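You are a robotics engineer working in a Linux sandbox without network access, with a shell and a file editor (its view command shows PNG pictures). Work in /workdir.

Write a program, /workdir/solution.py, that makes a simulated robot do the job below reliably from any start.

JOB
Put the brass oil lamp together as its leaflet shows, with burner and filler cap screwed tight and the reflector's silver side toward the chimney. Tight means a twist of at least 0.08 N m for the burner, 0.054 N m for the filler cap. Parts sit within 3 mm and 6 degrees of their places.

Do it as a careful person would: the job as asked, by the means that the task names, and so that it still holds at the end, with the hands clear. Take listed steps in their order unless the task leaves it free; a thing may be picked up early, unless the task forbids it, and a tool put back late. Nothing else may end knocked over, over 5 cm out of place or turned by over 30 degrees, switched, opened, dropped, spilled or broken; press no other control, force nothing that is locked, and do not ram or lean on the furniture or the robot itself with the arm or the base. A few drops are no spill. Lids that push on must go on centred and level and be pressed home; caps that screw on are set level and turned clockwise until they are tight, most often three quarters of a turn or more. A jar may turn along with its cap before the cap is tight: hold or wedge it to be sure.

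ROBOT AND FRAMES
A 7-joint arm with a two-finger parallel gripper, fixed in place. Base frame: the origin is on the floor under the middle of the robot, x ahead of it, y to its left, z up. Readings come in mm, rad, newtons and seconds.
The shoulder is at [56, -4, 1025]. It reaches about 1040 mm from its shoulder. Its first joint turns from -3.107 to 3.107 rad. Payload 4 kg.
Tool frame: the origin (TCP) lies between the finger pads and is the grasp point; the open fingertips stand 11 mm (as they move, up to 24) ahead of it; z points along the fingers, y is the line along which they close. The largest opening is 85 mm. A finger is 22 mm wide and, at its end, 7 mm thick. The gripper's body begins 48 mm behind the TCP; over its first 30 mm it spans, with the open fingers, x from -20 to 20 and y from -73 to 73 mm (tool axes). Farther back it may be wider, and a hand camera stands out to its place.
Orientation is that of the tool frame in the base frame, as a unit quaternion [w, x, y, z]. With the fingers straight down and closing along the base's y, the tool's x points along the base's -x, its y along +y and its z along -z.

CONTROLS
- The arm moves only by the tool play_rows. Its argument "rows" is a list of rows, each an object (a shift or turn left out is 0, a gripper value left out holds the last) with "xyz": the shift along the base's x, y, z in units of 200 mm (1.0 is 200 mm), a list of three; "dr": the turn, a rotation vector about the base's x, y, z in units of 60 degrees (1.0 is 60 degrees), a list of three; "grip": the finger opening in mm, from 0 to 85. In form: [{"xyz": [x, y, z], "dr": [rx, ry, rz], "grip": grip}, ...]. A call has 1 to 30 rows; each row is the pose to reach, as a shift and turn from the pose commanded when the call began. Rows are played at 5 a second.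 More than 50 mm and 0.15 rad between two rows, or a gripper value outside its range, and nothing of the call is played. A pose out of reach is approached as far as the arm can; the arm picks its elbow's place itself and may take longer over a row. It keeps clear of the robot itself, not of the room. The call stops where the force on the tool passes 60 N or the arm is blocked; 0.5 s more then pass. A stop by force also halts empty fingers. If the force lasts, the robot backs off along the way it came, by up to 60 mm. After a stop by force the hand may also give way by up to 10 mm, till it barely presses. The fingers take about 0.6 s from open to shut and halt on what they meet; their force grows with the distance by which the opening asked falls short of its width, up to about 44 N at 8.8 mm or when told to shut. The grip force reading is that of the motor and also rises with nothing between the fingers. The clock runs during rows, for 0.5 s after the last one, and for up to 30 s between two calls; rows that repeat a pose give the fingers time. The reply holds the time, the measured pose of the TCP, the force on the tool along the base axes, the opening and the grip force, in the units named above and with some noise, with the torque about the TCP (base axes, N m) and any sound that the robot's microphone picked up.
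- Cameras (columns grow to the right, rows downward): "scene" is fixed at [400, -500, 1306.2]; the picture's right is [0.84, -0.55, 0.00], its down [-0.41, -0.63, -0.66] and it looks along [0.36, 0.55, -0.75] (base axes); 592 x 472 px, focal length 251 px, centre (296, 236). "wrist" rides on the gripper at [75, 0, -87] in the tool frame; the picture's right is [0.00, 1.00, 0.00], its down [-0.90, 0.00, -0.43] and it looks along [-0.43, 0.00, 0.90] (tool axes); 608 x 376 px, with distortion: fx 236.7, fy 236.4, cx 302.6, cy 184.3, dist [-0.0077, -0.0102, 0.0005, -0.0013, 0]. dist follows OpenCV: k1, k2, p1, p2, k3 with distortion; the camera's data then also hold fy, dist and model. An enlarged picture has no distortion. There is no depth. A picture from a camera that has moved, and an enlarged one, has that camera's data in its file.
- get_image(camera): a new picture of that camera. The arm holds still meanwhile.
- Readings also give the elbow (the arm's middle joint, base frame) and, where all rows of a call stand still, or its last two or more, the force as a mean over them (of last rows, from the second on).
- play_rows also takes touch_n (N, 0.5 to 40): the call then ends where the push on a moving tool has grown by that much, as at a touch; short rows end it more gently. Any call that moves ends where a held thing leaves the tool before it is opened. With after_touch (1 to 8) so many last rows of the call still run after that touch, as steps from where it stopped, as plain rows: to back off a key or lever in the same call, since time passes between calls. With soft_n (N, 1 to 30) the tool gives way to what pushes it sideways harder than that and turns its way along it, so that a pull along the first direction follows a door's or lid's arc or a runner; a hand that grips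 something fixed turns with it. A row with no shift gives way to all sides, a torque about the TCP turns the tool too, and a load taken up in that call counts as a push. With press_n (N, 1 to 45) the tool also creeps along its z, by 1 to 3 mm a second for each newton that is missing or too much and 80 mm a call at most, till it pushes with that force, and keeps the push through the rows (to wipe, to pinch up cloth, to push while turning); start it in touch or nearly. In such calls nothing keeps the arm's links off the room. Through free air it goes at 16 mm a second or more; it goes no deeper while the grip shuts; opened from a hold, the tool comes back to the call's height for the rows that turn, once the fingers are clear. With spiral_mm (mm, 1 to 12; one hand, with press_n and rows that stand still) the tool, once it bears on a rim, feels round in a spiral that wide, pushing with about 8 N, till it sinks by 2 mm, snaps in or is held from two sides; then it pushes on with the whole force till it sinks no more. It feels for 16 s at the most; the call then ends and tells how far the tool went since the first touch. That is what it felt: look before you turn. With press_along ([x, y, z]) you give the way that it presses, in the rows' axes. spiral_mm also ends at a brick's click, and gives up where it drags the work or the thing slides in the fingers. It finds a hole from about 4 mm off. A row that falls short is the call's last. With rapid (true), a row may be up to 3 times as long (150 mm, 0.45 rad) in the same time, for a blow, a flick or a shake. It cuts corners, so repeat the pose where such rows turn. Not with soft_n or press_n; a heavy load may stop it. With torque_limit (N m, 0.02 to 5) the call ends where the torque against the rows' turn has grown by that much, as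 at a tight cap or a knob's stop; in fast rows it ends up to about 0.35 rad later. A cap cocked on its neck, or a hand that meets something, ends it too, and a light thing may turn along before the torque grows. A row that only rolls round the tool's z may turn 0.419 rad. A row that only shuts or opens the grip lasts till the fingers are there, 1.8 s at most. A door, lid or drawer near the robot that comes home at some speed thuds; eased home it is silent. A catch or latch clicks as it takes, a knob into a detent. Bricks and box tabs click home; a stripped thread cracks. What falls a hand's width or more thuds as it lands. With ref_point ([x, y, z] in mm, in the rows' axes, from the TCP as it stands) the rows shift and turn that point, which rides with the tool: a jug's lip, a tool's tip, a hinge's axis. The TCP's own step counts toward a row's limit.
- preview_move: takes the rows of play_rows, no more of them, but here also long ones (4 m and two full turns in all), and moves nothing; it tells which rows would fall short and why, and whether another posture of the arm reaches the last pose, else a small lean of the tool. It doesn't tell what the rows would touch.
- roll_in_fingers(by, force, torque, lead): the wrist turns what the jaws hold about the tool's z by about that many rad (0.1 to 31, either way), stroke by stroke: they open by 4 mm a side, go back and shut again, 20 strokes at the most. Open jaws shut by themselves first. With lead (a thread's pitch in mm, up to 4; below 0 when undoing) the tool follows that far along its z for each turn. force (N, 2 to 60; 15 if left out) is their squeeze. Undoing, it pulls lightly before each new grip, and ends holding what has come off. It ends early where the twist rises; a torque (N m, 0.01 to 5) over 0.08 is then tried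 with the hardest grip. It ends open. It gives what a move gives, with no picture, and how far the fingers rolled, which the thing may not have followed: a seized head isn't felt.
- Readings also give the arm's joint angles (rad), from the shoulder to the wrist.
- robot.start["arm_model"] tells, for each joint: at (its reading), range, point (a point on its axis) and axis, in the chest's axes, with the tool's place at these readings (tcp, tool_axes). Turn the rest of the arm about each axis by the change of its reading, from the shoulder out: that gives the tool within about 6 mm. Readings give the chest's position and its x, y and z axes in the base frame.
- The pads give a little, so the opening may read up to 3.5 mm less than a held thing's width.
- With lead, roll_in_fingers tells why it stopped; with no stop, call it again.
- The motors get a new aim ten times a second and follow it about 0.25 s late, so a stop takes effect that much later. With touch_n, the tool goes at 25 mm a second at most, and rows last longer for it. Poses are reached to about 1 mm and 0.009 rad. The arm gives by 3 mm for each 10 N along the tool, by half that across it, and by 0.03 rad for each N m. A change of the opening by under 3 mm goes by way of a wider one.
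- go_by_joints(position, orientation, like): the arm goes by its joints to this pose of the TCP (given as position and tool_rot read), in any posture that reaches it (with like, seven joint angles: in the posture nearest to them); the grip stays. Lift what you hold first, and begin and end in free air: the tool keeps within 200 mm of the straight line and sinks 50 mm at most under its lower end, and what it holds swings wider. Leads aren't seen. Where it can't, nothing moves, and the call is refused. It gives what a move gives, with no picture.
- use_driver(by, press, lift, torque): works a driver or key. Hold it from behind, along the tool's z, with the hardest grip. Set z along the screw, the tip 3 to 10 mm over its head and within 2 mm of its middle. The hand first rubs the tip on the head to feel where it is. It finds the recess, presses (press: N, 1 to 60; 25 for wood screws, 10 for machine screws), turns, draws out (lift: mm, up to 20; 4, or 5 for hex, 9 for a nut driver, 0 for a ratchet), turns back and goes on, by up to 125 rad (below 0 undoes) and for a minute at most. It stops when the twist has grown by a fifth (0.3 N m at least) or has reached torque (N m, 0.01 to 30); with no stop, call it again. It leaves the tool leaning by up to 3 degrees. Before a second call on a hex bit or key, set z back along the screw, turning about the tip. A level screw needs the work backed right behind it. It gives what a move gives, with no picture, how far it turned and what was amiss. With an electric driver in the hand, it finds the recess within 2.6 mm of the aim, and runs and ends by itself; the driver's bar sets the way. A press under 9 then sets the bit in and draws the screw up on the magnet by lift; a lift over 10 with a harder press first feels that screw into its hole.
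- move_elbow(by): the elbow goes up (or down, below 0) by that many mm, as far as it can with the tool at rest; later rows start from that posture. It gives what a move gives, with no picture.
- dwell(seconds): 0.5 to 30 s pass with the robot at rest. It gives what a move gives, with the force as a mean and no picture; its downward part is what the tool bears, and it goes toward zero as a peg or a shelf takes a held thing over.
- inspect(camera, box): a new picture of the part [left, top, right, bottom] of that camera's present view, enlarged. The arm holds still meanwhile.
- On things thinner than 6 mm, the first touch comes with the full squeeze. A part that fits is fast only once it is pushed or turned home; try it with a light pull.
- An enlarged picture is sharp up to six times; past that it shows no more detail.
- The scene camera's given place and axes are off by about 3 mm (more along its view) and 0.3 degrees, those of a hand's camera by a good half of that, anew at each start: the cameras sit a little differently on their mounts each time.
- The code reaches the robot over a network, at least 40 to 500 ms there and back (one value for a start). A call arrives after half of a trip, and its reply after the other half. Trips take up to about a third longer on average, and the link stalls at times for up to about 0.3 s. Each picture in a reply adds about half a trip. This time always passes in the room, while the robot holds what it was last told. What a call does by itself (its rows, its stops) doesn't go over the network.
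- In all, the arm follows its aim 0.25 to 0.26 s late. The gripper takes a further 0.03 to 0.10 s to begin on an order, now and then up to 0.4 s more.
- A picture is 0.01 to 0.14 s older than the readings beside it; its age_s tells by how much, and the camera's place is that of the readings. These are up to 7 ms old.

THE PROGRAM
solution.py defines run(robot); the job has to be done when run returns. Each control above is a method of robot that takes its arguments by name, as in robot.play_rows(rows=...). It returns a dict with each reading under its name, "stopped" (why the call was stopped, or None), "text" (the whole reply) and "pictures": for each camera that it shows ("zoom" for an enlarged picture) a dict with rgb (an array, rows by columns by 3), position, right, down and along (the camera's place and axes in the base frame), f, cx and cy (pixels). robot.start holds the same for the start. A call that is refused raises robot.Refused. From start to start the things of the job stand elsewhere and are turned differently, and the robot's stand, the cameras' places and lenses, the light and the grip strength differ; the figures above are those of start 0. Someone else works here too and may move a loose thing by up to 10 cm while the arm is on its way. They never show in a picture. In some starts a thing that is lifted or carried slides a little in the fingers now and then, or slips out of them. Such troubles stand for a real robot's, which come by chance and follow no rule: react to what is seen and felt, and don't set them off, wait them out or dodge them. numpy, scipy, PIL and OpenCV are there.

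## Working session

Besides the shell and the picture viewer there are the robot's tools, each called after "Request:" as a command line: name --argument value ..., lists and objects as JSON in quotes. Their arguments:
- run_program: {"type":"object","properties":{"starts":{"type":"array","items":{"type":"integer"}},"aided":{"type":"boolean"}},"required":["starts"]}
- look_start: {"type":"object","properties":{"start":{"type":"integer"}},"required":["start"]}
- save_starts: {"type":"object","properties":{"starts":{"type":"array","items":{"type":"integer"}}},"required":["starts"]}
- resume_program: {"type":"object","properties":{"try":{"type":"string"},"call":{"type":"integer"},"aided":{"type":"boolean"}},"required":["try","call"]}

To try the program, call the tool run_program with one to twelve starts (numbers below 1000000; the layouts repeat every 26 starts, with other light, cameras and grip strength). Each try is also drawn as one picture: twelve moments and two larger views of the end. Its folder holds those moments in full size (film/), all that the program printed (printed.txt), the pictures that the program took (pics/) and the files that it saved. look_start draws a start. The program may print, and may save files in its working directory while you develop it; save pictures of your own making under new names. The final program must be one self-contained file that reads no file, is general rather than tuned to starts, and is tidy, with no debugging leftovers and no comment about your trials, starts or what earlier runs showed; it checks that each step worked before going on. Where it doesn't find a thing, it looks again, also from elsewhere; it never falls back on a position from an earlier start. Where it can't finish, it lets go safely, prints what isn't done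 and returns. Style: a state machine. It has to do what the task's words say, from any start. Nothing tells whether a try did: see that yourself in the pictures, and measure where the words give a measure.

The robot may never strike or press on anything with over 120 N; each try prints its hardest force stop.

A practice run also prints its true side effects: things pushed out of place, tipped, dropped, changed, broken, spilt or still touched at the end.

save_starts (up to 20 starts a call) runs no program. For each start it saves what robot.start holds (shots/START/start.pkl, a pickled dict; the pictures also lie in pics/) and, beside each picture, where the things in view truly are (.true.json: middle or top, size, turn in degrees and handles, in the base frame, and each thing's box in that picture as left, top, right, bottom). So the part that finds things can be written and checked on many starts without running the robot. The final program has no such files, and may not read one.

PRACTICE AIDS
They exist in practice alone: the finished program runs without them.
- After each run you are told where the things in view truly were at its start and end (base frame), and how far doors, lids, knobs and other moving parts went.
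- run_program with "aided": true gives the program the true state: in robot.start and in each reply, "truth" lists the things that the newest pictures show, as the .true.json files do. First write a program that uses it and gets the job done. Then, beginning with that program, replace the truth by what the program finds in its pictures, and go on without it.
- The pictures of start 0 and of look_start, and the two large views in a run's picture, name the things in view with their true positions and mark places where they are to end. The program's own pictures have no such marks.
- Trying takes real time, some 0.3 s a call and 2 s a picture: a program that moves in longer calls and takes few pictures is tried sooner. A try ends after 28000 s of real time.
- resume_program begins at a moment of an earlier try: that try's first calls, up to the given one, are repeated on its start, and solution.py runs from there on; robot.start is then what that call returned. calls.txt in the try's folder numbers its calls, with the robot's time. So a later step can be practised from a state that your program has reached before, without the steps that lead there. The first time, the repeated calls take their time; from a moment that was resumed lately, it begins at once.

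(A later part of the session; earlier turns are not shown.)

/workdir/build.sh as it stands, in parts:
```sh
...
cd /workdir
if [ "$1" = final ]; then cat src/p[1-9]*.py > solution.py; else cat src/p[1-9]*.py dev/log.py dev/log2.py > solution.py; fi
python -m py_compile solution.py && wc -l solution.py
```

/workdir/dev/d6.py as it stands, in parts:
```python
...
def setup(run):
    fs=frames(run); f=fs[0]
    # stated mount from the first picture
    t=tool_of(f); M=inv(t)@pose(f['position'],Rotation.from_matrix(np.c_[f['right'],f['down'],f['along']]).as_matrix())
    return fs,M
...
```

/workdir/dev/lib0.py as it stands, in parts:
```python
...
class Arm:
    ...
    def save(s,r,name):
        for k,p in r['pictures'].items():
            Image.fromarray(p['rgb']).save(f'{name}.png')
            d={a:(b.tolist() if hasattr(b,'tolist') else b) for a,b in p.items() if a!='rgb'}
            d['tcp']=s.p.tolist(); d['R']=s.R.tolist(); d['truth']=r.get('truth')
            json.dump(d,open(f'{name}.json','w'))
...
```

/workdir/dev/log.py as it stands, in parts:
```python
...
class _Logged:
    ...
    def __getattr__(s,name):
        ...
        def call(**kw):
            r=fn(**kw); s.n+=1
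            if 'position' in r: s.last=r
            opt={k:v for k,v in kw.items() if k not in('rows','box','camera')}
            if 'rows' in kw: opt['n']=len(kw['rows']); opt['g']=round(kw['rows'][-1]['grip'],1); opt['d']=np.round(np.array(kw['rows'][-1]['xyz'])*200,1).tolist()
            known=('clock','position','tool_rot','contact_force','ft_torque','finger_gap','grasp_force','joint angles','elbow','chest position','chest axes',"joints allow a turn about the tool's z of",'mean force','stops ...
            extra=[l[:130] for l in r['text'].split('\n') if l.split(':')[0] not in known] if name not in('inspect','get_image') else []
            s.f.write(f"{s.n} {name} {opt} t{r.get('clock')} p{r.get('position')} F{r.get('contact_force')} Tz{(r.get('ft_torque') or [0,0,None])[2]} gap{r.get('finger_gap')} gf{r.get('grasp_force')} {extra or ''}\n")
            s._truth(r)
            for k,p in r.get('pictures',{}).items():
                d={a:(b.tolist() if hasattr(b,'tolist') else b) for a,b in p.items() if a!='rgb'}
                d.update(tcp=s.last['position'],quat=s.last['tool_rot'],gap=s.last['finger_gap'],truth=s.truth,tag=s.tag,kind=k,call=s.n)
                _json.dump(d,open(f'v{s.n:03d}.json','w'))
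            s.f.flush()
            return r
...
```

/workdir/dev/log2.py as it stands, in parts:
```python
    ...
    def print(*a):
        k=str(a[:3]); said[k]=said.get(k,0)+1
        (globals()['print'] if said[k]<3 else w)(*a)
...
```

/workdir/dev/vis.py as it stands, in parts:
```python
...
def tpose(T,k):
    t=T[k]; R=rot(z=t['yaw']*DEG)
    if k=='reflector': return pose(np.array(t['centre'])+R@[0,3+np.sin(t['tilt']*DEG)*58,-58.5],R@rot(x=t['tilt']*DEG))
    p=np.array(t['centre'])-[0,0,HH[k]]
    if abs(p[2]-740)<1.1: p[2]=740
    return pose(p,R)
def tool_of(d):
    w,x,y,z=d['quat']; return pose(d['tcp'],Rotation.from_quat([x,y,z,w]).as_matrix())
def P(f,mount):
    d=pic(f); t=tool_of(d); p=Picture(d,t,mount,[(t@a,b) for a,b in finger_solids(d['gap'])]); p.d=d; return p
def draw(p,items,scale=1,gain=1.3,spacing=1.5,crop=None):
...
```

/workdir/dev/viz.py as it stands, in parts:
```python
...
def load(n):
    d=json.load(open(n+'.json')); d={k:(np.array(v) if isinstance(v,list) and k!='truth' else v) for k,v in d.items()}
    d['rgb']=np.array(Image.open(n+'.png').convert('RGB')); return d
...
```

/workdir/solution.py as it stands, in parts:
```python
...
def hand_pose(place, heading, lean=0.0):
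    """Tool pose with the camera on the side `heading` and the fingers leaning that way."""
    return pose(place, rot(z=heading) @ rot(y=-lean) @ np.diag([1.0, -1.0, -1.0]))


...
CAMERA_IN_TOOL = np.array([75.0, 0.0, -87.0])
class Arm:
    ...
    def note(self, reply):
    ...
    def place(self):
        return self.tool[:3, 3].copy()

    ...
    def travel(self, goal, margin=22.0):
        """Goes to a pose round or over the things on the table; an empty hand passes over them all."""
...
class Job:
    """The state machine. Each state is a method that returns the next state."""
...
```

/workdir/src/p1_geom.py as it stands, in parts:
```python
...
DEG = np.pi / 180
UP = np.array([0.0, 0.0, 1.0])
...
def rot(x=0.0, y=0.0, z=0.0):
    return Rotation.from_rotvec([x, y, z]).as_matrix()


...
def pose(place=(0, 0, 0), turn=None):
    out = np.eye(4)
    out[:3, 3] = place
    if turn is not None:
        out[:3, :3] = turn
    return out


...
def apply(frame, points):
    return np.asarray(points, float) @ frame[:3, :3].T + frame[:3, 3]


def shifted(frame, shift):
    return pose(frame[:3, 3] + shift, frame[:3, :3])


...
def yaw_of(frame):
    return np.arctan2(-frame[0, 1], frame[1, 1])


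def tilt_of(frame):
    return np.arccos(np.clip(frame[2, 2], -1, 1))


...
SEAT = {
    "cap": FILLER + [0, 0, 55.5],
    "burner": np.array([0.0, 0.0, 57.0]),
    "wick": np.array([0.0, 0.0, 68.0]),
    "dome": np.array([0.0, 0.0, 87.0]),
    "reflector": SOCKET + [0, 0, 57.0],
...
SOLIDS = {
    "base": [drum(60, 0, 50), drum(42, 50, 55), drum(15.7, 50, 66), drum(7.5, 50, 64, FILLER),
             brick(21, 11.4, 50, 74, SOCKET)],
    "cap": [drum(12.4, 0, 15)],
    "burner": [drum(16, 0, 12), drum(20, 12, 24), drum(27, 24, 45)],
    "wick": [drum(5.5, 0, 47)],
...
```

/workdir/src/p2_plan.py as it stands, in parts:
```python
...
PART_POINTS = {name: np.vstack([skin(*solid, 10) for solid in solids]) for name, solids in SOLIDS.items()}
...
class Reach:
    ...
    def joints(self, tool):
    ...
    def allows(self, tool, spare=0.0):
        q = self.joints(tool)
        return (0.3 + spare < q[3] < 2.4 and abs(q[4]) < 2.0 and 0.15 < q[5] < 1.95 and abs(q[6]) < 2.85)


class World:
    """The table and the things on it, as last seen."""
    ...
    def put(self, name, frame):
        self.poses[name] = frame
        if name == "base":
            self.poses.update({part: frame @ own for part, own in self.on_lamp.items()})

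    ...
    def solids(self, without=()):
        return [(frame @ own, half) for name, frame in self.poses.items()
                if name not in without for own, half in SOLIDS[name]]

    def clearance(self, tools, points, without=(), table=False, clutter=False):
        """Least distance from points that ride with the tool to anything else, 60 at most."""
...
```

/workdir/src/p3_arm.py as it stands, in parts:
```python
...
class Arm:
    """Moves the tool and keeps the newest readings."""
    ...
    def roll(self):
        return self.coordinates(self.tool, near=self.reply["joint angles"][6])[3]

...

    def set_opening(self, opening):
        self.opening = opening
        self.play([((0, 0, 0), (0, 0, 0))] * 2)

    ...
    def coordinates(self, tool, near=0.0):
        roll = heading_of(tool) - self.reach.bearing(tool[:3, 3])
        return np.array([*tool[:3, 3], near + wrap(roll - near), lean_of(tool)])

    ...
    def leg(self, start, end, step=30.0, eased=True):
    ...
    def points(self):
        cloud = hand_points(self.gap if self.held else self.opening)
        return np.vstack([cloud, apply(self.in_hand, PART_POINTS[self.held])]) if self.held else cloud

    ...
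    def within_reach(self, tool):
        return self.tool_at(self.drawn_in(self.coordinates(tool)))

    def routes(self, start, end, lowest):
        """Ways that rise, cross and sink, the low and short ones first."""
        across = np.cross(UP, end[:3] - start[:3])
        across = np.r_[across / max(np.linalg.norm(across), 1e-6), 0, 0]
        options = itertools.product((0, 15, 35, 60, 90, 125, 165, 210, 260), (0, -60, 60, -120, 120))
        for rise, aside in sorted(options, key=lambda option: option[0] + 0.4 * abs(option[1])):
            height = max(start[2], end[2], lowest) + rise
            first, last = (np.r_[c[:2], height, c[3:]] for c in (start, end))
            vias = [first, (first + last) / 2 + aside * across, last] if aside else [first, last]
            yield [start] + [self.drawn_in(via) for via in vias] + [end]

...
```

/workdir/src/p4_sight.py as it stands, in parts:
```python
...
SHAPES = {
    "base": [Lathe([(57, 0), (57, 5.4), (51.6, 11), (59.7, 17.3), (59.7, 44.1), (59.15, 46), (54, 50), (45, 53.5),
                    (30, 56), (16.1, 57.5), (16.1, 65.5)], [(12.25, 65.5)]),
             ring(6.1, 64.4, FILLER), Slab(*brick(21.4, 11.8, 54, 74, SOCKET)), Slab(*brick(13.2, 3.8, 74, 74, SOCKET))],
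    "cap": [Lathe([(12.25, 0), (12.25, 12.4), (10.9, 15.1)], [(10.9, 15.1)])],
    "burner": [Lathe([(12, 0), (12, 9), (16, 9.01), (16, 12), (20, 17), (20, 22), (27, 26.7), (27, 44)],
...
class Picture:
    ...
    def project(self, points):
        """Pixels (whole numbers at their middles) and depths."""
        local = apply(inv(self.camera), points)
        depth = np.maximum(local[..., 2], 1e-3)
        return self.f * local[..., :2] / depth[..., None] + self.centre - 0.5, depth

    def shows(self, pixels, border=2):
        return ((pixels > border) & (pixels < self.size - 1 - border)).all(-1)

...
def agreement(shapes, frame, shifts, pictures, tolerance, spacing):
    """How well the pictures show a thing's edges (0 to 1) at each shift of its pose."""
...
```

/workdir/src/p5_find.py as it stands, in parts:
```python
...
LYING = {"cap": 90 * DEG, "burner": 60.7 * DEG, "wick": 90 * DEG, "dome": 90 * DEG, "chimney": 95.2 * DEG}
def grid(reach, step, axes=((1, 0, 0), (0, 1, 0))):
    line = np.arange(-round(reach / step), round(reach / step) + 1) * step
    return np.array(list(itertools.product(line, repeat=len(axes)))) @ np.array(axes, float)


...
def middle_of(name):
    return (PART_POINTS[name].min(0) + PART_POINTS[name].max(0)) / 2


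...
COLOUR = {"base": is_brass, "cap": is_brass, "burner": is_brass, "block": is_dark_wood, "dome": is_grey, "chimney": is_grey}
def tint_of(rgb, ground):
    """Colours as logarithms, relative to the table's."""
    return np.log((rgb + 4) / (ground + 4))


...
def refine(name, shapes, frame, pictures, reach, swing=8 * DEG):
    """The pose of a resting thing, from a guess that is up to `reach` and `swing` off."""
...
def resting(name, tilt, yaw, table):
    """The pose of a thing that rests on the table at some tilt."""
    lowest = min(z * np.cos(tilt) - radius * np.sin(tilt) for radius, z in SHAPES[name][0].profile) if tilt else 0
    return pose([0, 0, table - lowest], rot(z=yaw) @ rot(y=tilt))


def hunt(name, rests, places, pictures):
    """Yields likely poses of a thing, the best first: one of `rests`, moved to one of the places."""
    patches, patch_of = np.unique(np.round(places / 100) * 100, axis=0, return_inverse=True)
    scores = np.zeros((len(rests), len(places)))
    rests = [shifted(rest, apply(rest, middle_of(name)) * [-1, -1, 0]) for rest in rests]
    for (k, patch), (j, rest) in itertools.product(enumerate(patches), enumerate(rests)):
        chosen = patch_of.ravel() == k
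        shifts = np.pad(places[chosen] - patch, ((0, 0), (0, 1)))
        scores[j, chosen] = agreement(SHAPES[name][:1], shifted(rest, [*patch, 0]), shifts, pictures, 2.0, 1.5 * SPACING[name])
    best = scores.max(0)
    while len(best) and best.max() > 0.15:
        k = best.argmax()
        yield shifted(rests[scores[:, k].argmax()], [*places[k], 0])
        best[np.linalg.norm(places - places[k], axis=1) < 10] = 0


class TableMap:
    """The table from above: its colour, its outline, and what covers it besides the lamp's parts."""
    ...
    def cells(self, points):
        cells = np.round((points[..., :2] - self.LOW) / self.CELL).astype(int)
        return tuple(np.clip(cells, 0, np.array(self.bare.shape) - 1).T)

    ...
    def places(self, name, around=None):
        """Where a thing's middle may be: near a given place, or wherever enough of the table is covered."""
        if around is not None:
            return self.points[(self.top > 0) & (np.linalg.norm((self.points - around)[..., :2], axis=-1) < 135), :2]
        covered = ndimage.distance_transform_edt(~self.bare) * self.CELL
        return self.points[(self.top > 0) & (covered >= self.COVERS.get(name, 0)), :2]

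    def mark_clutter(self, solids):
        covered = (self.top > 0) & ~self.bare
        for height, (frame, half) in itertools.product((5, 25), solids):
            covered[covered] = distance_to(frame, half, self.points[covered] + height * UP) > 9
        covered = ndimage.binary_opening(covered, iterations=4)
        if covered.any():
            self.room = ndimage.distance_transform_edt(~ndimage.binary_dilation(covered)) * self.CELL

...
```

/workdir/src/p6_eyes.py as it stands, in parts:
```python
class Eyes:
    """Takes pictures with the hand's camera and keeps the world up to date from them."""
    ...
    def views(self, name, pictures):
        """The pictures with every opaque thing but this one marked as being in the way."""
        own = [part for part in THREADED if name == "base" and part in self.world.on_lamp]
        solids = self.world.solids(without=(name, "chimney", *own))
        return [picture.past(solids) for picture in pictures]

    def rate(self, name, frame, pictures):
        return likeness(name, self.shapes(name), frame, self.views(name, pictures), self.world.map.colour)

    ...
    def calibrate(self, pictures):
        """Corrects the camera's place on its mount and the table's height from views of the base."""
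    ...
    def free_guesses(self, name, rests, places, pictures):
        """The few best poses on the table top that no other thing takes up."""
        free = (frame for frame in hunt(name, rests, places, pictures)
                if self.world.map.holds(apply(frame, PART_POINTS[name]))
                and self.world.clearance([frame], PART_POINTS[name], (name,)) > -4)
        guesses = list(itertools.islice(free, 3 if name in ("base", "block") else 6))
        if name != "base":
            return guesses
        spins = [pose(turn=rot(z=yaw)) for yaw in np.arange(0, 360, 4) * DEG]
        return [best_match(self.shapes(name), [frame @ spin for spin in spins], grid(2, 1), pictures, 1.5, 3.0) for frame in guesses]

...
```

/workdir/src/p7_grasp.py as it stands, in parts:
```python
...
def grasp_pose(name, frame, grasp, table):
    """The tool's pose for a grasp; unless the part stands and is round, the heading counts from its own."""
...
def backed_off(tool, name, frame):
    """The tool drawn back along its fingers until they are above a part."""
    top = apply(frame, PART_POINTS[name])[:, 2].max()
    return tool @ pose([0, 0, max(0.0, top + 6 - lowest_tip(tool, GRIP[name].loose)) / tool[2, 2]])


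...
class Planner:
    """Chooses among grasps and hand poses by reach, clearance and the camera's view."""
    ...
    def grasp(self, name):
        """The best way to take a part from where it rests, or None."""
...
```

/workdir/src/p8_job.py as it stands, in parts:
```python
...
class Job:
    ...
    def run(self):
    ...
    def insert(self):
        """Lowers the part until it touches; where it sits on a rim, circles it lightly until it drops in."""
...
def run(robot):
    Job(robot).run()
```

View /workdir/m.png

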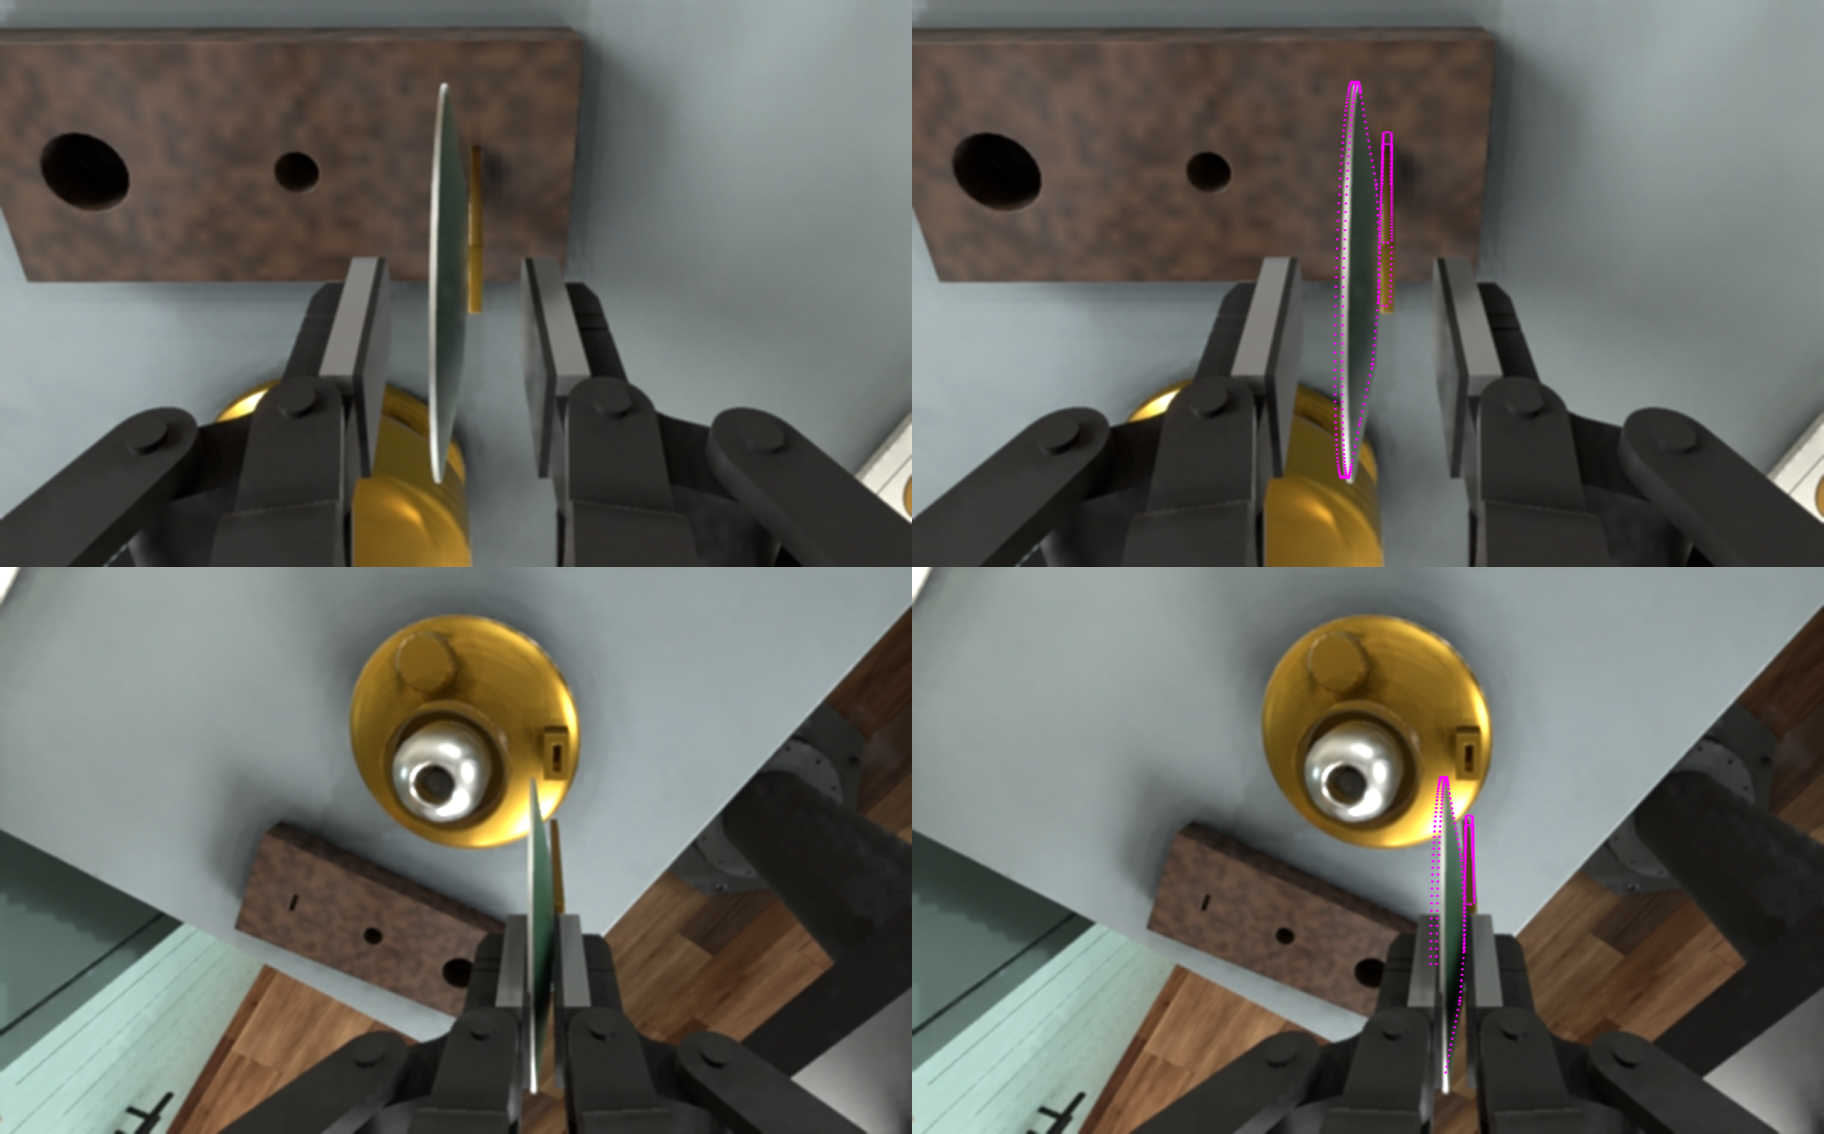

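```bash
cd /workdir && cat dev/d5.py; ls shots | tr '\n' ' '; cat > /tmp/a.py <<'E'
import sys; sys.path.insert(0,'/workdir/dev')
from d6 import *
fs,M=setup('runs/019_start13')
ims=[]
F=pose([562.5,145.9,751.2],rot(z=96*DEG)@rot(y=60.7*DEG))
print(fs[0]['truth']['burner'])
for f in [f for f in fs if f['tag'].startswith('SURVEY')][:8]:
    p=P(f,M)
    if p.shows(p.project(F[:3,3])[0],20):
        ims.append(draw(p,[('burner',F)],4,crop=60,spacing=2.5))
cat(ims,'m.png',4)
E
python /tmp/a.py
```

```text
from vis import *
import pickle,time,types
def truth(s):
    T={}
    for f in glob.glob(f'shots/{s}/**/*.true.json',recursive=True):
        d=json.load(open(f)); d=d['things'] if isinstance(d,dict) else d
        for t in d:
            if 'size' in t: T[t['name'].split()[-1]]=t
    return T
if __name__=='__main__':
  for s in [int(a) for a in sys.argv[1:]]:
    st=pickle.load(open(f'shots/{s}/start.pkl','rb')); T=truth(s); w=World(); arm=Arm(types.SimpleNamespace(start=st),w); pl=Planner(arm,w); t0=time.time()
    for k in SOLIDS:
        if k in T: w.poses[k]=tpose(T,k)
    line=f'{s:2d}'
    if len(w.poses)<8: print(s,'missing',set(SOLIDS)-set(w.poses)); continue
    if T['burner']['tilt']>30: w.poses['burner']=shifted(resting('burner',LYING['burner'],-80*DEG,740),[*T['burner']['centre'][:2],0])
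    for n in ORDER:
        if not pl.can_fit(n,w.poses['base']):
            p=pl.pull(ORDER[ORDER.index(n):]); h='burner' if 'burner' in w.on_lamp else 'base'; line+=f' PULL {np.round(p[:2]) if p is not None else None} {np.round(np.array(pl.grasp(h))/DEG)}'
            if p is not None: w.put('base',shifted(w.poses['base'],p))
        g=pl.grasp(n)
        if g is None: line+=f' | {n} NOGRASP'; continue
        tool=grasp_pose(n,w.poses[n],g,740); ih=clamped(n,inv(tool)@w.poses[n]); room=w.clearance([tool],hand_points(GRIP[n].wide),(n,)); arm.held=n; arm.in_hand=ih; arm.gap=GRIP[n].width
        sp=pl.best_spin(n,ih)
        if sp is None: line+=f' | {n} NOSPIN'; continue
        goal=pl.seated(n,ih,sp); lo=pl.lookout(n,goal)
        line+=f' | {n[:3]} {arm.coordinates(tool)[3]:.1f} L{g.lean/DEG:.0f} c{room:.0f} >{arm.coordinates(goal)[3]:.1f} {np.linalg.norm((lo-goal)[:2,3]):.0f}'
        arm.held=None; w.on_lamp[n]=pose(SEAT[n]); w.put('base',w.poses['base'])
    print(line,f'{time.time()-t0:.0f}s',flush=True)
0 1 10 11 12 13 14 15 16 17 18 19 2 20 21 22 23 24 25 3 4 5 6 7 8 9 {'name': 'burner', 'centre': [560.0, 165.0, 760.0], 'size': [55.0, 55.0, 45.0], 'yaw': 32.0, 'tilt': 61, 'foot_top_z': [716.0, 805.0]}
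```

View /workdir/m.png

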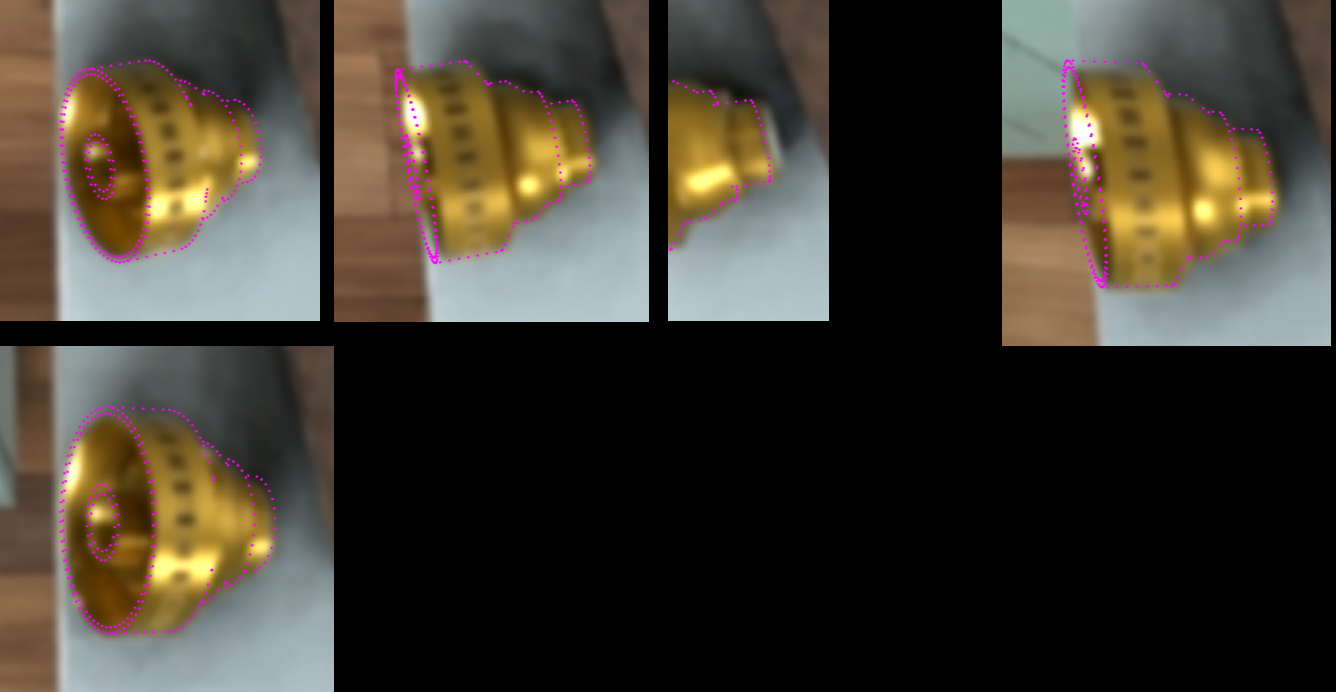

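```bash
cd /workdir && cat > dev/off.py <<'E'
from d6 import *
import types,time,re,pickle
def make(run,mount=None):
    fs,M=setup(run); s=int(run.split('start')[1])%26
    st=pickle.load(open(f'/workdir/shots/{s}/start.pkl','rb')); w=World(); rb=types.SimpleNamespace(start=st); arm=Arm(rb,w); e=Eyes(rb,arm,w); e.mount[:]=M
    return fs,w,arm,e,Planner(arm,w)
def calibrated(run):
    fs,w,arm,e,pl=make(run)
    sv=[P(f,e.mount) for f in fs[:8]]; w.map=TableMap(sv,740.); w.poses={k:tpose(fs[8]['truth'],k) for k in SOLIDS if k in fs[8]['truth']}
    e.calibrate([P(f,e.mount) for f in fs[8:12]]+sv)
    return fs,w,arm,e,pl
E
cat > /tmp/a.py <<'E'
import sys; sys.path.insert(0,'/workdir/dev')
from off import *
fs,w,arm,e,pl=calibrated('runs/019_start13')
S=[f for f in fs if f['tag'].startswith('SURVEY')]
print(len(S)); del w.poses['burner']
ims=[]
for k in range(0,32,8):
    ps=[P(f,e.mount) for f in S[k:k+8]]; w.map=TableMap(ps,w.table); print('top y',w.map.points[w.map.top>0][:,1].max())
    rests=[resting('burner',LYING['burner'],y,w.table) for y in np.arange(0,360,12)*DEG]
    V=e.views('burner',ps); pl_=w.map.places('burner'); print(np.linalg.norm(pl_-[560,165],axis=1).min())
    for F in itertools.islice(hunt('burner',rests,pl_,V),3):
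        G=refine('burner',SHAPES['burner'],F,V,4); H=refine('burner',SHAPES['burner'],G,V,3)
        print(k,apply(F,[0,0,22.5]),round(yaw_of(F)/DEG),w.map.top[w.map.cells(apply(F,PART_POINTS['burner']))].mean().round(2),[ (apply(X,[0,0,22.5]).round(1),round(yaw_of(X)/DEG,1),round(tilt_of(X)/DEG,1),round(e.rate('burner',X,ps),2)) for X in (G,H)])
E
python /tmp/a.py
```

```text
35
top y 200.0
1.4142135623730951
0 [ 780.   -625.    761.68] -12 1.0 [(array([ 780.8, -622.8,  761.4]), np.float64(-5.8), np.float64(61.4), np.float64(0.0)), (array([ 780.1, -624.8,  760.6]), np.float64(-1.6), np.float64(63.7), np.float64(0.0))]
0 [582.    -1.   761.68] -144 1.0 [(array([585.1,  -1.9, 761.8]), np.float64(-149.4), np.float64(60.3), np.float64(0.0)), (array([588. ,  -4.1, 761.6]), np.float64(-159.2), np.float64(60.9), np.float64(0.0))]
0 [ 681.   -403.    761.68] -96 1.0 [(array([ 677.6, -402.3,  762.1]), np.float64(-93.0), np.float64(59.6), np.float64(0.08)), (array([ 677.5, -403.7,  761.9]), np.float64(-87.3), np.float64(60.2), np.float64(0.08))]
top y 200.0
1.4142135623730951
8 [ 780.   -625.    761.68] 0 1.0 [(array([ 780.3, -624.3,  760.9]), np.float64(-0.1), np.float64(63.0), np.float64(0.0)), (array([ 780.1, -622.7,  760.4]), np.float64(-1.7), np.float64(64.3), np.float64(0.0))]
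8 [585.     2.   761.68] -144 1.0 [(array([588.7,  -0.4, 761.5]), np.float64(-152.2), np.float64(61.2), np.float64(0.31)), (array([587.3,  -3. , 761.4]), np.float64(-160.4), np.float64(61.3), np.float64(0.0))]
8 [ 780.   -610.    761.68] 0 1.0 [(array([ 780.3, -607.8,  761. ]), np.float64(-1.3), np.float64(62.6), np.float64(0.0)), (array([ 779.5, -609.3,  760.4]), np.float64(-2.9), np.float64(64.4), np.float64(0.0))]
top y 197.0
1.4142135623730951
16 [615.   -13.   761.68] 180 1.0 [(array([614.8, -14.7, 761.9]), np.float64(171.6), np.float64(60.1), np.float64(0.0)), (array([613.6, -17. , 762. ]), np.float64(169.9), np.float64(59.9), np.float64(0.0))]
16 [ 579.   -535.    761.68] -96 1.0 [(array([ 578.2, -535.8,  761.4]), np.float64(-90.4), np.float64(61.5), np.float64(0.0)), (array([ 577.7, -536.1,  761.4]), np.float64(-89.6), np.float64(61.5), np.float64(0.0))]
16 [639.   -22.   761.68] -156 1.0 [(array([640.9, -26.1, 761.8]), np.float64(-163.9), np.float64(60.0), np.float64(0.0)), (array([641.8, -29.1, 761.9]), np.float64(-167.4), np.float64(59.7), np.float64(0.0))]
top y 242.0
1.4142135623730951
24 [ 777.   -619.    761.68] 0 1.0 [(array([ 777.8, -619.3,  761.1]), np.float64(-3.8), np.float64(62.4), np.float64(0.0)), (array([ 777.6, -620.5,  760.5]), np.float64(-4.2), np.float64(63.9), np.float64(0.0))]
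24 [ 777.   -637.    761.68] -12 1.0 [(array([ 775.7, -632.8,  761.6]), np.float64(-9.0), np.float64(60.8), np.float64(0.0)), (array([ 776.7, -630.8,  761.1]), np.float64(-4.7), np.float64(62.5), np.float64(0.0))]
24 [ 777.   -607.    761.68] 0 1.0 [(array([ 777., -608.,  761.]), np.float64(-3.6), np.float64(62.6), np.float64(0.0)), (array([ 777.2, -608.2,  760.5]), np.float64(-4.1), np.float64(64.1), np.float64(0.0))]
```

```bash
cd /workdir && cat > /tmp/a.py <<'E'
import sys; sys.path.insert(0,'/workdir/dev')
from off import *
fs,w,arm,e,pl=calibrated('runs/019_start13')
S=[f for f in fs if f['tag'].startswith('SURVEY')]
ps=[P(f,e.mount) for f in S[8:16]]; w.map=TableMap(ps,w.table)
w.poses['burner']=pose([562.6,146.2,750.9],rot(z=96*DEG)@rot(y=60.7*DEG)); w.on_lamp['cap']=pose(SEAT['cap']); w.put('base',w.poses['base']); w.map.mark_clutter(w.solids())
g=pl.grasp('burner'); print(np.array(g)/DEG)
t=grasp_pose('burner',w.poses['burner'],g,w.table); ab=backed_off(t,'burner',w.poses['burner']); goal=arm.within_reach(shifted(ab,40*UP))
print(arm.coordinates(t),arm.coordinates(goal),arm.reach.joints(t),arm.reach.joints(goal))
arm.tool=tool_of(S[15]); arm.reply=dict(arm.reply); arm.reply['joint angles']=[0]*7; arm.opening=72
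s=arm.coordinates(arm.tool); en=arm.coordinates(goal); print(s)
for r in itertools.islice(arm.routes(s,en,0),3):
    print(np.array(r))
    for a,b in zip(r,r[1:]):
        for tl in arm.leg(a,b,40,False):
            if not arm.reach.allows(tl,-.1): print('  no',arm.coordinates(tl),arm.reach.joints(tl))
E
python /tmp/a.py | head -50
```

```text
[  0. -32.]
[558.28 187.34 779.13   1.32  -0.56] [555.4  214.75 863.24   1.27  -0.56] [0.63 1.01 0.   1.27 0.51 1.21 0.78] [0.67 0.92 0.   1.16 0.47 1.4  0.84]
[ 419.7   159.1  1117.9    -0.41    0.26]
[[ 419.7   159.1  1117.9    -0.41    0.26]
 [ 419.7   159.1  1117.9    -0.41    0.26]
 [ 518.7   198.83 1117.9     1.27   -0.56]
 [ 555.4   214.75  863.24    1.27   -0.56]]
  no [ 495.13  189.37 1117.9     0.87   -0.36] [0.56 0.61 0.   0.85 0.25 1.96 0.78]
  no [ 499.84  191.27 1117.9     0.95   -0.4 ] [0.59 0.63 0.   0.83 0.3  1.97 0.85]
  no [ 504.56  193.16 1117.9     1.03   -0.44] [0.61 0.64 0.   0.81 0.35 1.97 0.92]
  no [ 509.27  195.05 1117.9     1.11   -0.48] [0.64 0.65 0.   0.81 0.4  1.97 0.98]
  no [ 513.98  196.94 1117.9     1.19   -0.52] [0.66 0.66 0.   0.82 0.44 1.95 1.04]
[[ 419.7   159.1  1117.9    -0.41    0.26]
 [ 419.7   159.1  1132.9    -0.41    0.26]
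 [ 500.35  190.88 1132.9     1.27   -0.56]
 [ 555.4   214.75  863.24    1.27   -0.56]]
  no [ 477.31  181.8  1132.9     0.79   -0.32] [0.54 0.54 0.   0.9  0.21 1.96 0.71]
  no [ 481.15  183.31 1132.9     0.87   -0.36] [0.57 0.57 0.   0.87 0.25 1.97 0.78]
  no [ 484.99  184.82 1132.9     0.95   -0.4 ] [0.59 0.58 0.   0.86 0.3  1.98 0.85]
  no [ 488.83  186.34 1132.9     1.03   -0.44] [0.62 0.6  0.   0.85 0.35 1.99 0.91]
  no [ 492.67  187.85 1132.9     1.11   -0.48] [0.64 0.6  0.   0.85 0.4  1.98 0.98]
  no [ 496.51  189.36 1132.9     1.19   -0.52] [0.67 0.6  0.   0.87 0.44 1.96 1.04]
[[ 419.7   159.1  1117.9    -0.41    0.26]
 [ 419.7   159.1  1117.9    -0.41    0.26]
 [ 510.31  131.41 1117.9     0.43   -0.15]
 [ 518.7   198.83 1117.9     1.27   -0.56]
 [ 555.4   214.75  863.24    1.27   -0.56]]
  no [ 514.12  162.06 1117.9     0.81   -0.33] [0.48 0.62 0.   0.81 0.22 1.97 0.74]
  no [ 514.89  168.19 1117.9     0.88   -0.37] [0.51 0.64 0.   0.79 0.27 1.98 0.8 ]
  no [ 515.65  174.32 1117.9     0.96   -0.41] [0.54 0.65 0.   0.78 0.31 1.99 0.87]
  no [ 516.41  180.45 1117.9     1.04   -0.45] [0.58 0.66 0.   0.78 0.36 1.99 0.93]
  no [ 517.17  186.58 1117.9     1.11   -0.48] [0.62 0.67 0.   0.79 0.4  1.98 0.99]
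  no [ 517.94  192.7  1117.9     1.19   -0.52] [0.65 0.66 0.   0.81 0.45 1.96 1.05]
```

```bash
cd /workdir && python - <<'E'
import re
p='dev/log.py'; s=open(p).read()
s=s.replace("gf{r.get('grasp_force')} {extra or ''}","gf{r.get('grasp_force')} q{np.round(r.get('joint angles',[]),1).tolist()} {extra or ''}")
open(p,'w').write(s)
E
cat > /tmp/exp.py <<'E'

def run(robot):
    job=Job(robot); arm=job.arm
    def show(tag): print(tag, np.round(arm.place), np.round(arm.reply['joint angles'],2), np.round(arm.reach.joints(arm.tool),2), arm.reply['elbow'])
    show('start')
    def lap(rows):
        for x,y,lean in rows:
            eye=np.array([x,y,1220.]); tool=hand_pose((0,0,0),0.,lean*DEG)
            arm.travel(arm.within_reach(shifted(tool, eye-apply(tool,CAMERA_IN_TOOL)))); show('')
    L=[160,-10,-180,-350]
    try:
        lap([(660,y,15) for y in L]+[(560,y,0) for y in L[::-1]])
        print(arm.note(robot.move_elbow(by=200))['text'][-300:]); show('elbow up')
        lap([(660,y,15) for y in L[::3]]+[(560,y,0) for y in L[::-3]])
        lap([(470,y,15) for y in L]+[(630,y,15) for y in L[::-1]])
    except Setback as e: print(e); show('stuck')
    q=Rotation.from_matrix(arm.tool[:3,:3]).as_quat()
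    try:
        r=arm.note(robot.go_by_joints(position=arm.place.tolist(),orientation=[q[3],*q[:3]],like=arm.reach.joints(arm.tool).tolist())); print(r['text'][-200:]); show('by joints')
    except robot.Refused as e: print('refused',e)
E
cat src/p[1-8]*.py /tmp/exp.py > solution.py
```

```text
(no output)
```

Request:
run_program --starts '[2]'

```text
start 2: the program ran to its end; ended at 70 s after 30 calls; force stops 0; side effects: none; picture: runs/020_start2/film.png
truly, at the start (base frame, mm): lamp base middle [674.0, -223.0, 777.0], turned -130.0 degrees; round wick middle [652.0, 57.0, 767.0], turned -93.0 degrees; flame dome middle [633.0, -93.0, 757.0], turned -78.0 degrees; round reflector middle [703.0, 54.0, 803.0], turned -93.0 degrees; glass chimney middle [524.0, -257.0, 822.0], turned 111.0 degrees; filler cap middle [492.0, -45.0, 747.0], turned 110.0 degrees; burner middle [542.0, -65.0, 762.0], turned 146.0 degrees; lamp parts block middle [647.0, 57.0, 751.0], turned -93.0 degrees
truly, at the end (base frame, mm): lamp base middle [674.0, -223.0, 777.0], turned -130.0 degrees; round wick middle [652.0, 57.0, 767.0], turned -93.0 degrees; flame dome middle [633.0, -93.0, 757.0], turned -78.0 degrees; round reflector middle [703.0, 54.0, 803.0], turned -93.0 degrees; glass chimney middle [524.0, -257.0, 822.0], turned 111.0 degrees; filler cap middle [492.0, -45.0, 747.0], turned 110.0 degrees; burner middle [542.0, -65.0, 762.0], turned 146.0 degrees; lamp parts block middle [647.0, 57.0, 751.0], turned -93.0 degrees; blender jug middle [910.0, 435.0, 1153.0], turned 90.0 degrees; blender lid middle [910.0, 410.0, 1262.0], turned 90.0 degrees; blender middle [910.0, 410.0, 975.0], turned 90.0 degrees
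truly, parts that move: brown mailer left inner wall turns from 90 (shut) to 0 (open) degrees: -0 at the start, -0 to -0 on the way, -0 at the end; brown mailer left wall top turns from 90 (shut) to 0 (open) degrees: -0 at the start, -0 to -0 on the way, -0 at the end; brown mailer left outer wall turns from 90 (shut) to 0 (open) degrees: -0 at the start, -0 to -0 on the way, -0 at the end; brown mailer left back ear turns from 90 (shut) to 0 (open) degrees: 0 at the start, 0 to 0 on the way, 0 at the end; brown mailer left front ear turns from 90 (shut) to 0 (open) degrees: -0 at the start, -0 to -0 on the way, -0 at the end; brown mailer left lid wing turns from 90 (shut) to 0 (open) degrees: 0 at the start, 0 to 0 on the way, 0 at the end
, 1423.2]
 [ 487.  159. 1134.] [-0.09  0.43 -0.75  1.14  0.29  1.67 -0.58] [ 0.35  0.34  0.    1.16 -0.    1.64 -0.35] [231.0, -20.8, 1409.4]
e: [0.02, 0.0, 0.0]
finger_gap: 85.6
grasp_force: 0.1
joint angles: [0.01, 0.393, -0.564, 1.145, 0.204, 1.655, -0.517]
elbow: [219.9, -6.8, 1415.6]
out of reach, approached as far as the arm can: row 1
chest position: [0.0, 0.0, 1024.8]
chest axes: [[1.0, 0.0, 0.0], [0.0, 1.0, 0.0], [0.0, 0.0, 1.0]]
elbow up [ 487.  158. 1135.] [ 0.01  0.39 -0.56  1.14  0.2   1.66 -0.52] [ 0.35  0.34  0.    1.16 -0.    1.64 -0.35] [219.9, -6.8, 1415.6]
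 [ 609.  160. 1117.] [ 0.06  0.49 -0.5   1.07  0.35  1.4  -0.5 ] [ 0.33  0.45  0.    1.08  0.08  1.37 -0.33] [257.1, 5.5, 1395.7]
 [ 611. -350. 1116.] [-0.76  0.76 -0.42  0.57  0.17  1.61  0.51] [-0.64  0.73  0.    0.59 -0.16  1.61  0.62] [265.6, -205.2, 1328.3]
 [ 486. -351. 1133.] [-0.84  0.66 -0.41  0.69  0.26  1.83  0.57] [-0.69  0.63  0.    0.7  -0.    1.81  0.69] [226.8, -192.2, 1359.4]
 [ 485.  162. 1133.] [-0.    0.4  -0.61  1.14  0.22  1.66 -0.54] [ 0.36  0.34  0.    1.16 -0.    1.64 -0.36] [221.9, -8.8, 1412.0]
 [ 421.  159. 1118.] [-0.08  0.05 -0.62  1.62  0.17  1.25 -0.57] [ 0.52  0.02  0.    1.64  0.14  1.25 -0.54] [73.0, -8.4, 1444.1]
 [ 421.  -10. 1117.] [-0.34 -0.07 -0.28  1.73 -0.03  1.22  0.06] [-0.03 -0.07  0.    1.74 -0.    1.22  0.02] [26.3, 5.9, 1444.0]
 [ 419. -180. 1117.] [-0.56  0.05  0.02  1.61 -0.16  1.27  0.61] [-0.58  0.05  0.    1.61 -0.15  1.27  0.61] [74.8, -16.1, 1444.1]
 [ 420. -350. 1117.] [-0.85  0.32  0.08  1.27 -0.24  1.39  0.95] [-0.9   0.32  0.    1.27 -0.21  1.38  0.92] [145.6, -103.0, 1424.1]
 [ 581. -350. 1118.] [-0.64  0.64  0.07  0.76 -0.21  1.54  0.68] [-0.67  0.64  0.    0.75 -0.16  1.54  0.66] [256.2, -156.0, 1362.7]
 [ 580. -181. 1118.] [-0.36  0.39  0.05  1.17 -0.13  1.34  0.42] [-0.39  0.39  0.    1.17 -0.1   1.34  0.4 ] [209.8, -62.5, 1413.5]
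 [ 580.  -10. 1116.] [-0.03  0.31 -0.    1.29 -0.    1.28  0.02] [-0.02  0.31  0.    1.29 -0.    1.28  0.02] [188.5, -8.1, 1425.0]
 [ 580.  160. 1117.] [ 0.31  0.37 -0.06  1.2   0.12  1.32 -0.37] [ 0.35  0.37  0.    1.2   0.09  1.32 -0.36] [207.8, 42.5, 1417.5]
ce: 0.0
joint angles: [0.339, 0.372, -0.01, 1.199, 0.096, 1.321, -0.358]
elbow: [203.4, 44.4, 1417.2]
chest position: [0.0, 0.0, 1024.8]
chest axes: [[1.0, 0.0, 0.0], [0.0, 1.0, 0.0], [0.0, 0.0, 1.0]]
by joints [ 580.  160. 1117.] [ 0.34  0.37 -0.01  1.2   0.1   1.32 -0.36] [ 0.35  0.37  0.    1.2   0.09  1.32 -0.36] [203.4, 44.4, 1417.2]
```

```bash
cd /workdir && python - <<'E'
def sub(p,a,b,n=1):
    s=open(p).read(); assert s.count(a)>=1,(p,a); open(p,'w').write(s.replace(a,b) if n==0 else s.replace(a,b,n))
# reach
sub('src/p2_plan.py','''        return (0.3 + spare < q[3] < 2.4 and abs(q[4]) < 2.0 and 0.15 < q[5] < 1.95 and abs(q[6]) < 2.85)''',
'''        return (q[1] > 0.1 + spare / 2 and 0.3 + spare < q[3] < 2.4 and abs(q[4]) < 2.0
                and 0.15 < q[5] < 1.95 - spare / 2 and abs(q[6]) < 2.85)''')
sub('src/p3_arm.py','''            height = max(start[2], end[2], lowest) + rise''','''            height = max(min(start[2], self.world.table + 260), end[2], lowest) + rise''')
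sub('src/p3_arm.py','''    def set_opening(self, opening):''','''    def unwind(self, goal):
        """Goes by the joints to a pose high over the table, ending with the elbow up."""
        x, y, z, w = Rotation.from_matrix(goal[:3, :3]).as_quat()
        self.note(self.robot.go_by_joints(position=goal[:3, 3].tolist(), orientation=[w, x, y, z],
                                          like=self.reach.joints(goal).tolist()))

    def set_opening(self, opening):''')
# hunt by colour
sub('src/p5_find.py','''def hunt(name, rests, places, pictures):
    """Yields likely poses of a thing, the best first: one of `rests`, moved to one of the places."""
''','''def of_its_colour(name, points, pictures, ground):
    """Which points have the thing's colour in a fair part of the pictures that show them."""
    passed, shown = np.zeros((2, len(points)))
    for picture, aside in itertools.product(pictures, grid(5, 5) if name in COLOUR else ()):
        colours, seen = picture.colours(points + aside)
        passed[seen] += COLOUR[name](tint_of(colours, ground))
        shown += seen
    return passed >= 0.35 * shown


def hunt(name, rests, places, pictures, ground):
    """Yields likely poses of a thing, the best first: one of `rests`, moved to one of the places."""
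    middles = np.c_[places, np.full(len(places), apply(rests[0], middle_of(name))[2])]
    places = places[of_its_colour(name, middles, pictures, ground)]
''')
sub('src/p6_eyes.py','hunt(name, rests, places, pictures)','hunt(name, rests, places, pictures, self.world.map.colour)')
E
sed -i "s/hunt('burner',rests,pl_,V)/hunt('burner',rests,pl_,V,w.map.colour)/" /tmp/a.py
cat > /tmp/a.py <<'E'
import sys; sys.path.insert(0,'/workdir/dev')
from off import *
fs,w,arm,e,pl=calibrated('runs/019_start13')
S=[f for f in fs if f['tag'].startswith('SURVEY')]
del w.poses['burner']
for k in range(0,32,8):
    ps=[P(f,e.mount) for f in S[k:k+8]]; w.map=TableMap(ps,w.table)
    rests=[resting('burner',LYING['burner'],y,w.table) for y in np.arange(0,360,12)*DEG]
    V=e.views('burner',ps); pl_=w.map.places('burner'); t=time.time()
    for F in itertools.islice((F for F in hunt('burner',rests,pl_,V,w.map.colour) if w.clearance([F],PART_POINTS['burner'],('burner',))>-4),3):
        G=refine('burner',SHAPES['burner'],F,V,4); H=refine('burner',SHAPES['burner'],G,V,3)
        print(k,apply(F,[0,0,22.5]),round(yaw_of(F)/DEG),*[f'{apply(X,[0,0,22.5]).round(1)} {yaw_of(X)/DEG:.1f} {tilt_of(X)/DEG:.1f} {e.rate("burner",X,ps):.2f}' for X in (G,H)],round(time.time()-t))
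E
python /tmp/a.py
```

```text
0 [ 864.   -127.    761.68] 0 [ 866.8 -130.9  762. ] -1.2 59.7 0.43 [ 866.2 -134.8  762.1] -2.1 59.4 0.41 6
0 [561.   167.   761.68] 96 [560.4 165.7 761.2] 96.2 61.1 0.58 [560.1 165.7 761. ] 96.2 61.1 0.58 7
0 [ 864.   -139.    761.68] 0 [ 866.4 -135.1  762. ] -2.7 59.8 0.41 [ 865.8 -132.8  761.8] -4.5 60.4 0.43 7
8 [867.    71.   761.68] 0 [869.3  69.8 761.6] -5.8 61.0 0.35 [869.8  69.6 761.6] -0.9 60.8 0.38 5
8 [561.   167.   761.68] 96 [560.3 165.7 761.2] 96.0 61.2 0.57 [560.4 165.8 761. ] 95.9 61.2 0.56 6
8 [ 867.   -133.    761.68] 0 [ 864.9 -135.2  761.7] -3.0 60.6 0.40 [ 864.9 -133.3  761.4] -1.2 61.4 0.39 6
16 [558.   164.   761.68] 96 [560.1 165.3 761.5] 95.8 61.3 0.62 [559.9 165.3 761.5] 95.9 61.3 0.62 5
16 [ 852.   -223.    761.68] 0 [ 853.1 -219.3  762. ] -0.7 59.5 0.00 [ 852.8 -220.   762.2] -2.9 59.2 0.00 5
16 [ 720.   -397.    761.68] 144 [ 719.  -400.   761.4] 138.9 61.4 0.20 [ 719.2 -399.8  761.4] 143.0 61.5 0.19 6
24 [558.   164.   761.68] 96 [560.2 165.3 761.4] 95.3 60.8 0.58 [560.  165.3 761.3] 95.2 60.7 0.57 6
24 [ 852.   -223.    761.68] 0 [ 852.9 -225.1  761.8] 0.6 60.2 0.00 [ 852.7 -225.2  761.9] 0.2 60.0 0.00 6
24 [858.    77.   761.68] 0 [859.4  75.6 761.6] -0.6 61.1 0.00 [858.8  72.3 761.3] 3.1 61.7 0.00 7
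```

```bash
cd /workdir && cat > /tmp/a.py <<'E'
import sys; sys.path.insert(0,'/workdir/dev')
from off import *
fs,w,arm,e,pl=calibrated('runs/019_start13')
S=[f for f in fs if f['tag'].startswith('SURVEY')]
del w.poses['burner']
ps=[P(f,e.mount) for f in S[:8]]; w.map=TableMap(ps,w.table)
F=pose([562.5,145.9,751.2],rot(z=96*DEG)@rot(y=60.7*DEG)); V=e.views('burner',ps); F=refine('burner',SHAPES['burner'],F,V,3)
ims=[]
for p in V:
    if p.shows(p.project(F[:3,3])[0],30):
        ims.append(draw(p,[('burner',F)],6,crop=40,spacing=3)); print(round(agreement(SHAPES['burner'],F,np.zeros((1,3)),[p],.6,1.25)[0],2))
ims=ims[:3]
acc=np.zeros(w.map.bare.shape+(3,)); n=np.zeros(w.map.bare.shape)
for p in ps:
    c,s=p.colours(w.map.points); acc[s]+=c; n+=s
im=(acc/np.maximum(n,1)[...,None]).astype(np.uint8); im[cv2.morphologyEx(w.map.top,cv2.MORPH_GRADIENT,np.ones((2,2)))>0]=(255,0,0)
cat(ims,'m.png',3); Image.fromarray(cv2.resize(im[::-1,::-1],None,fx=3,fy=3)).save('m2.png')
E
python /tmp/a.py
```

```text
0.57
0.39
0.44
0.65
```

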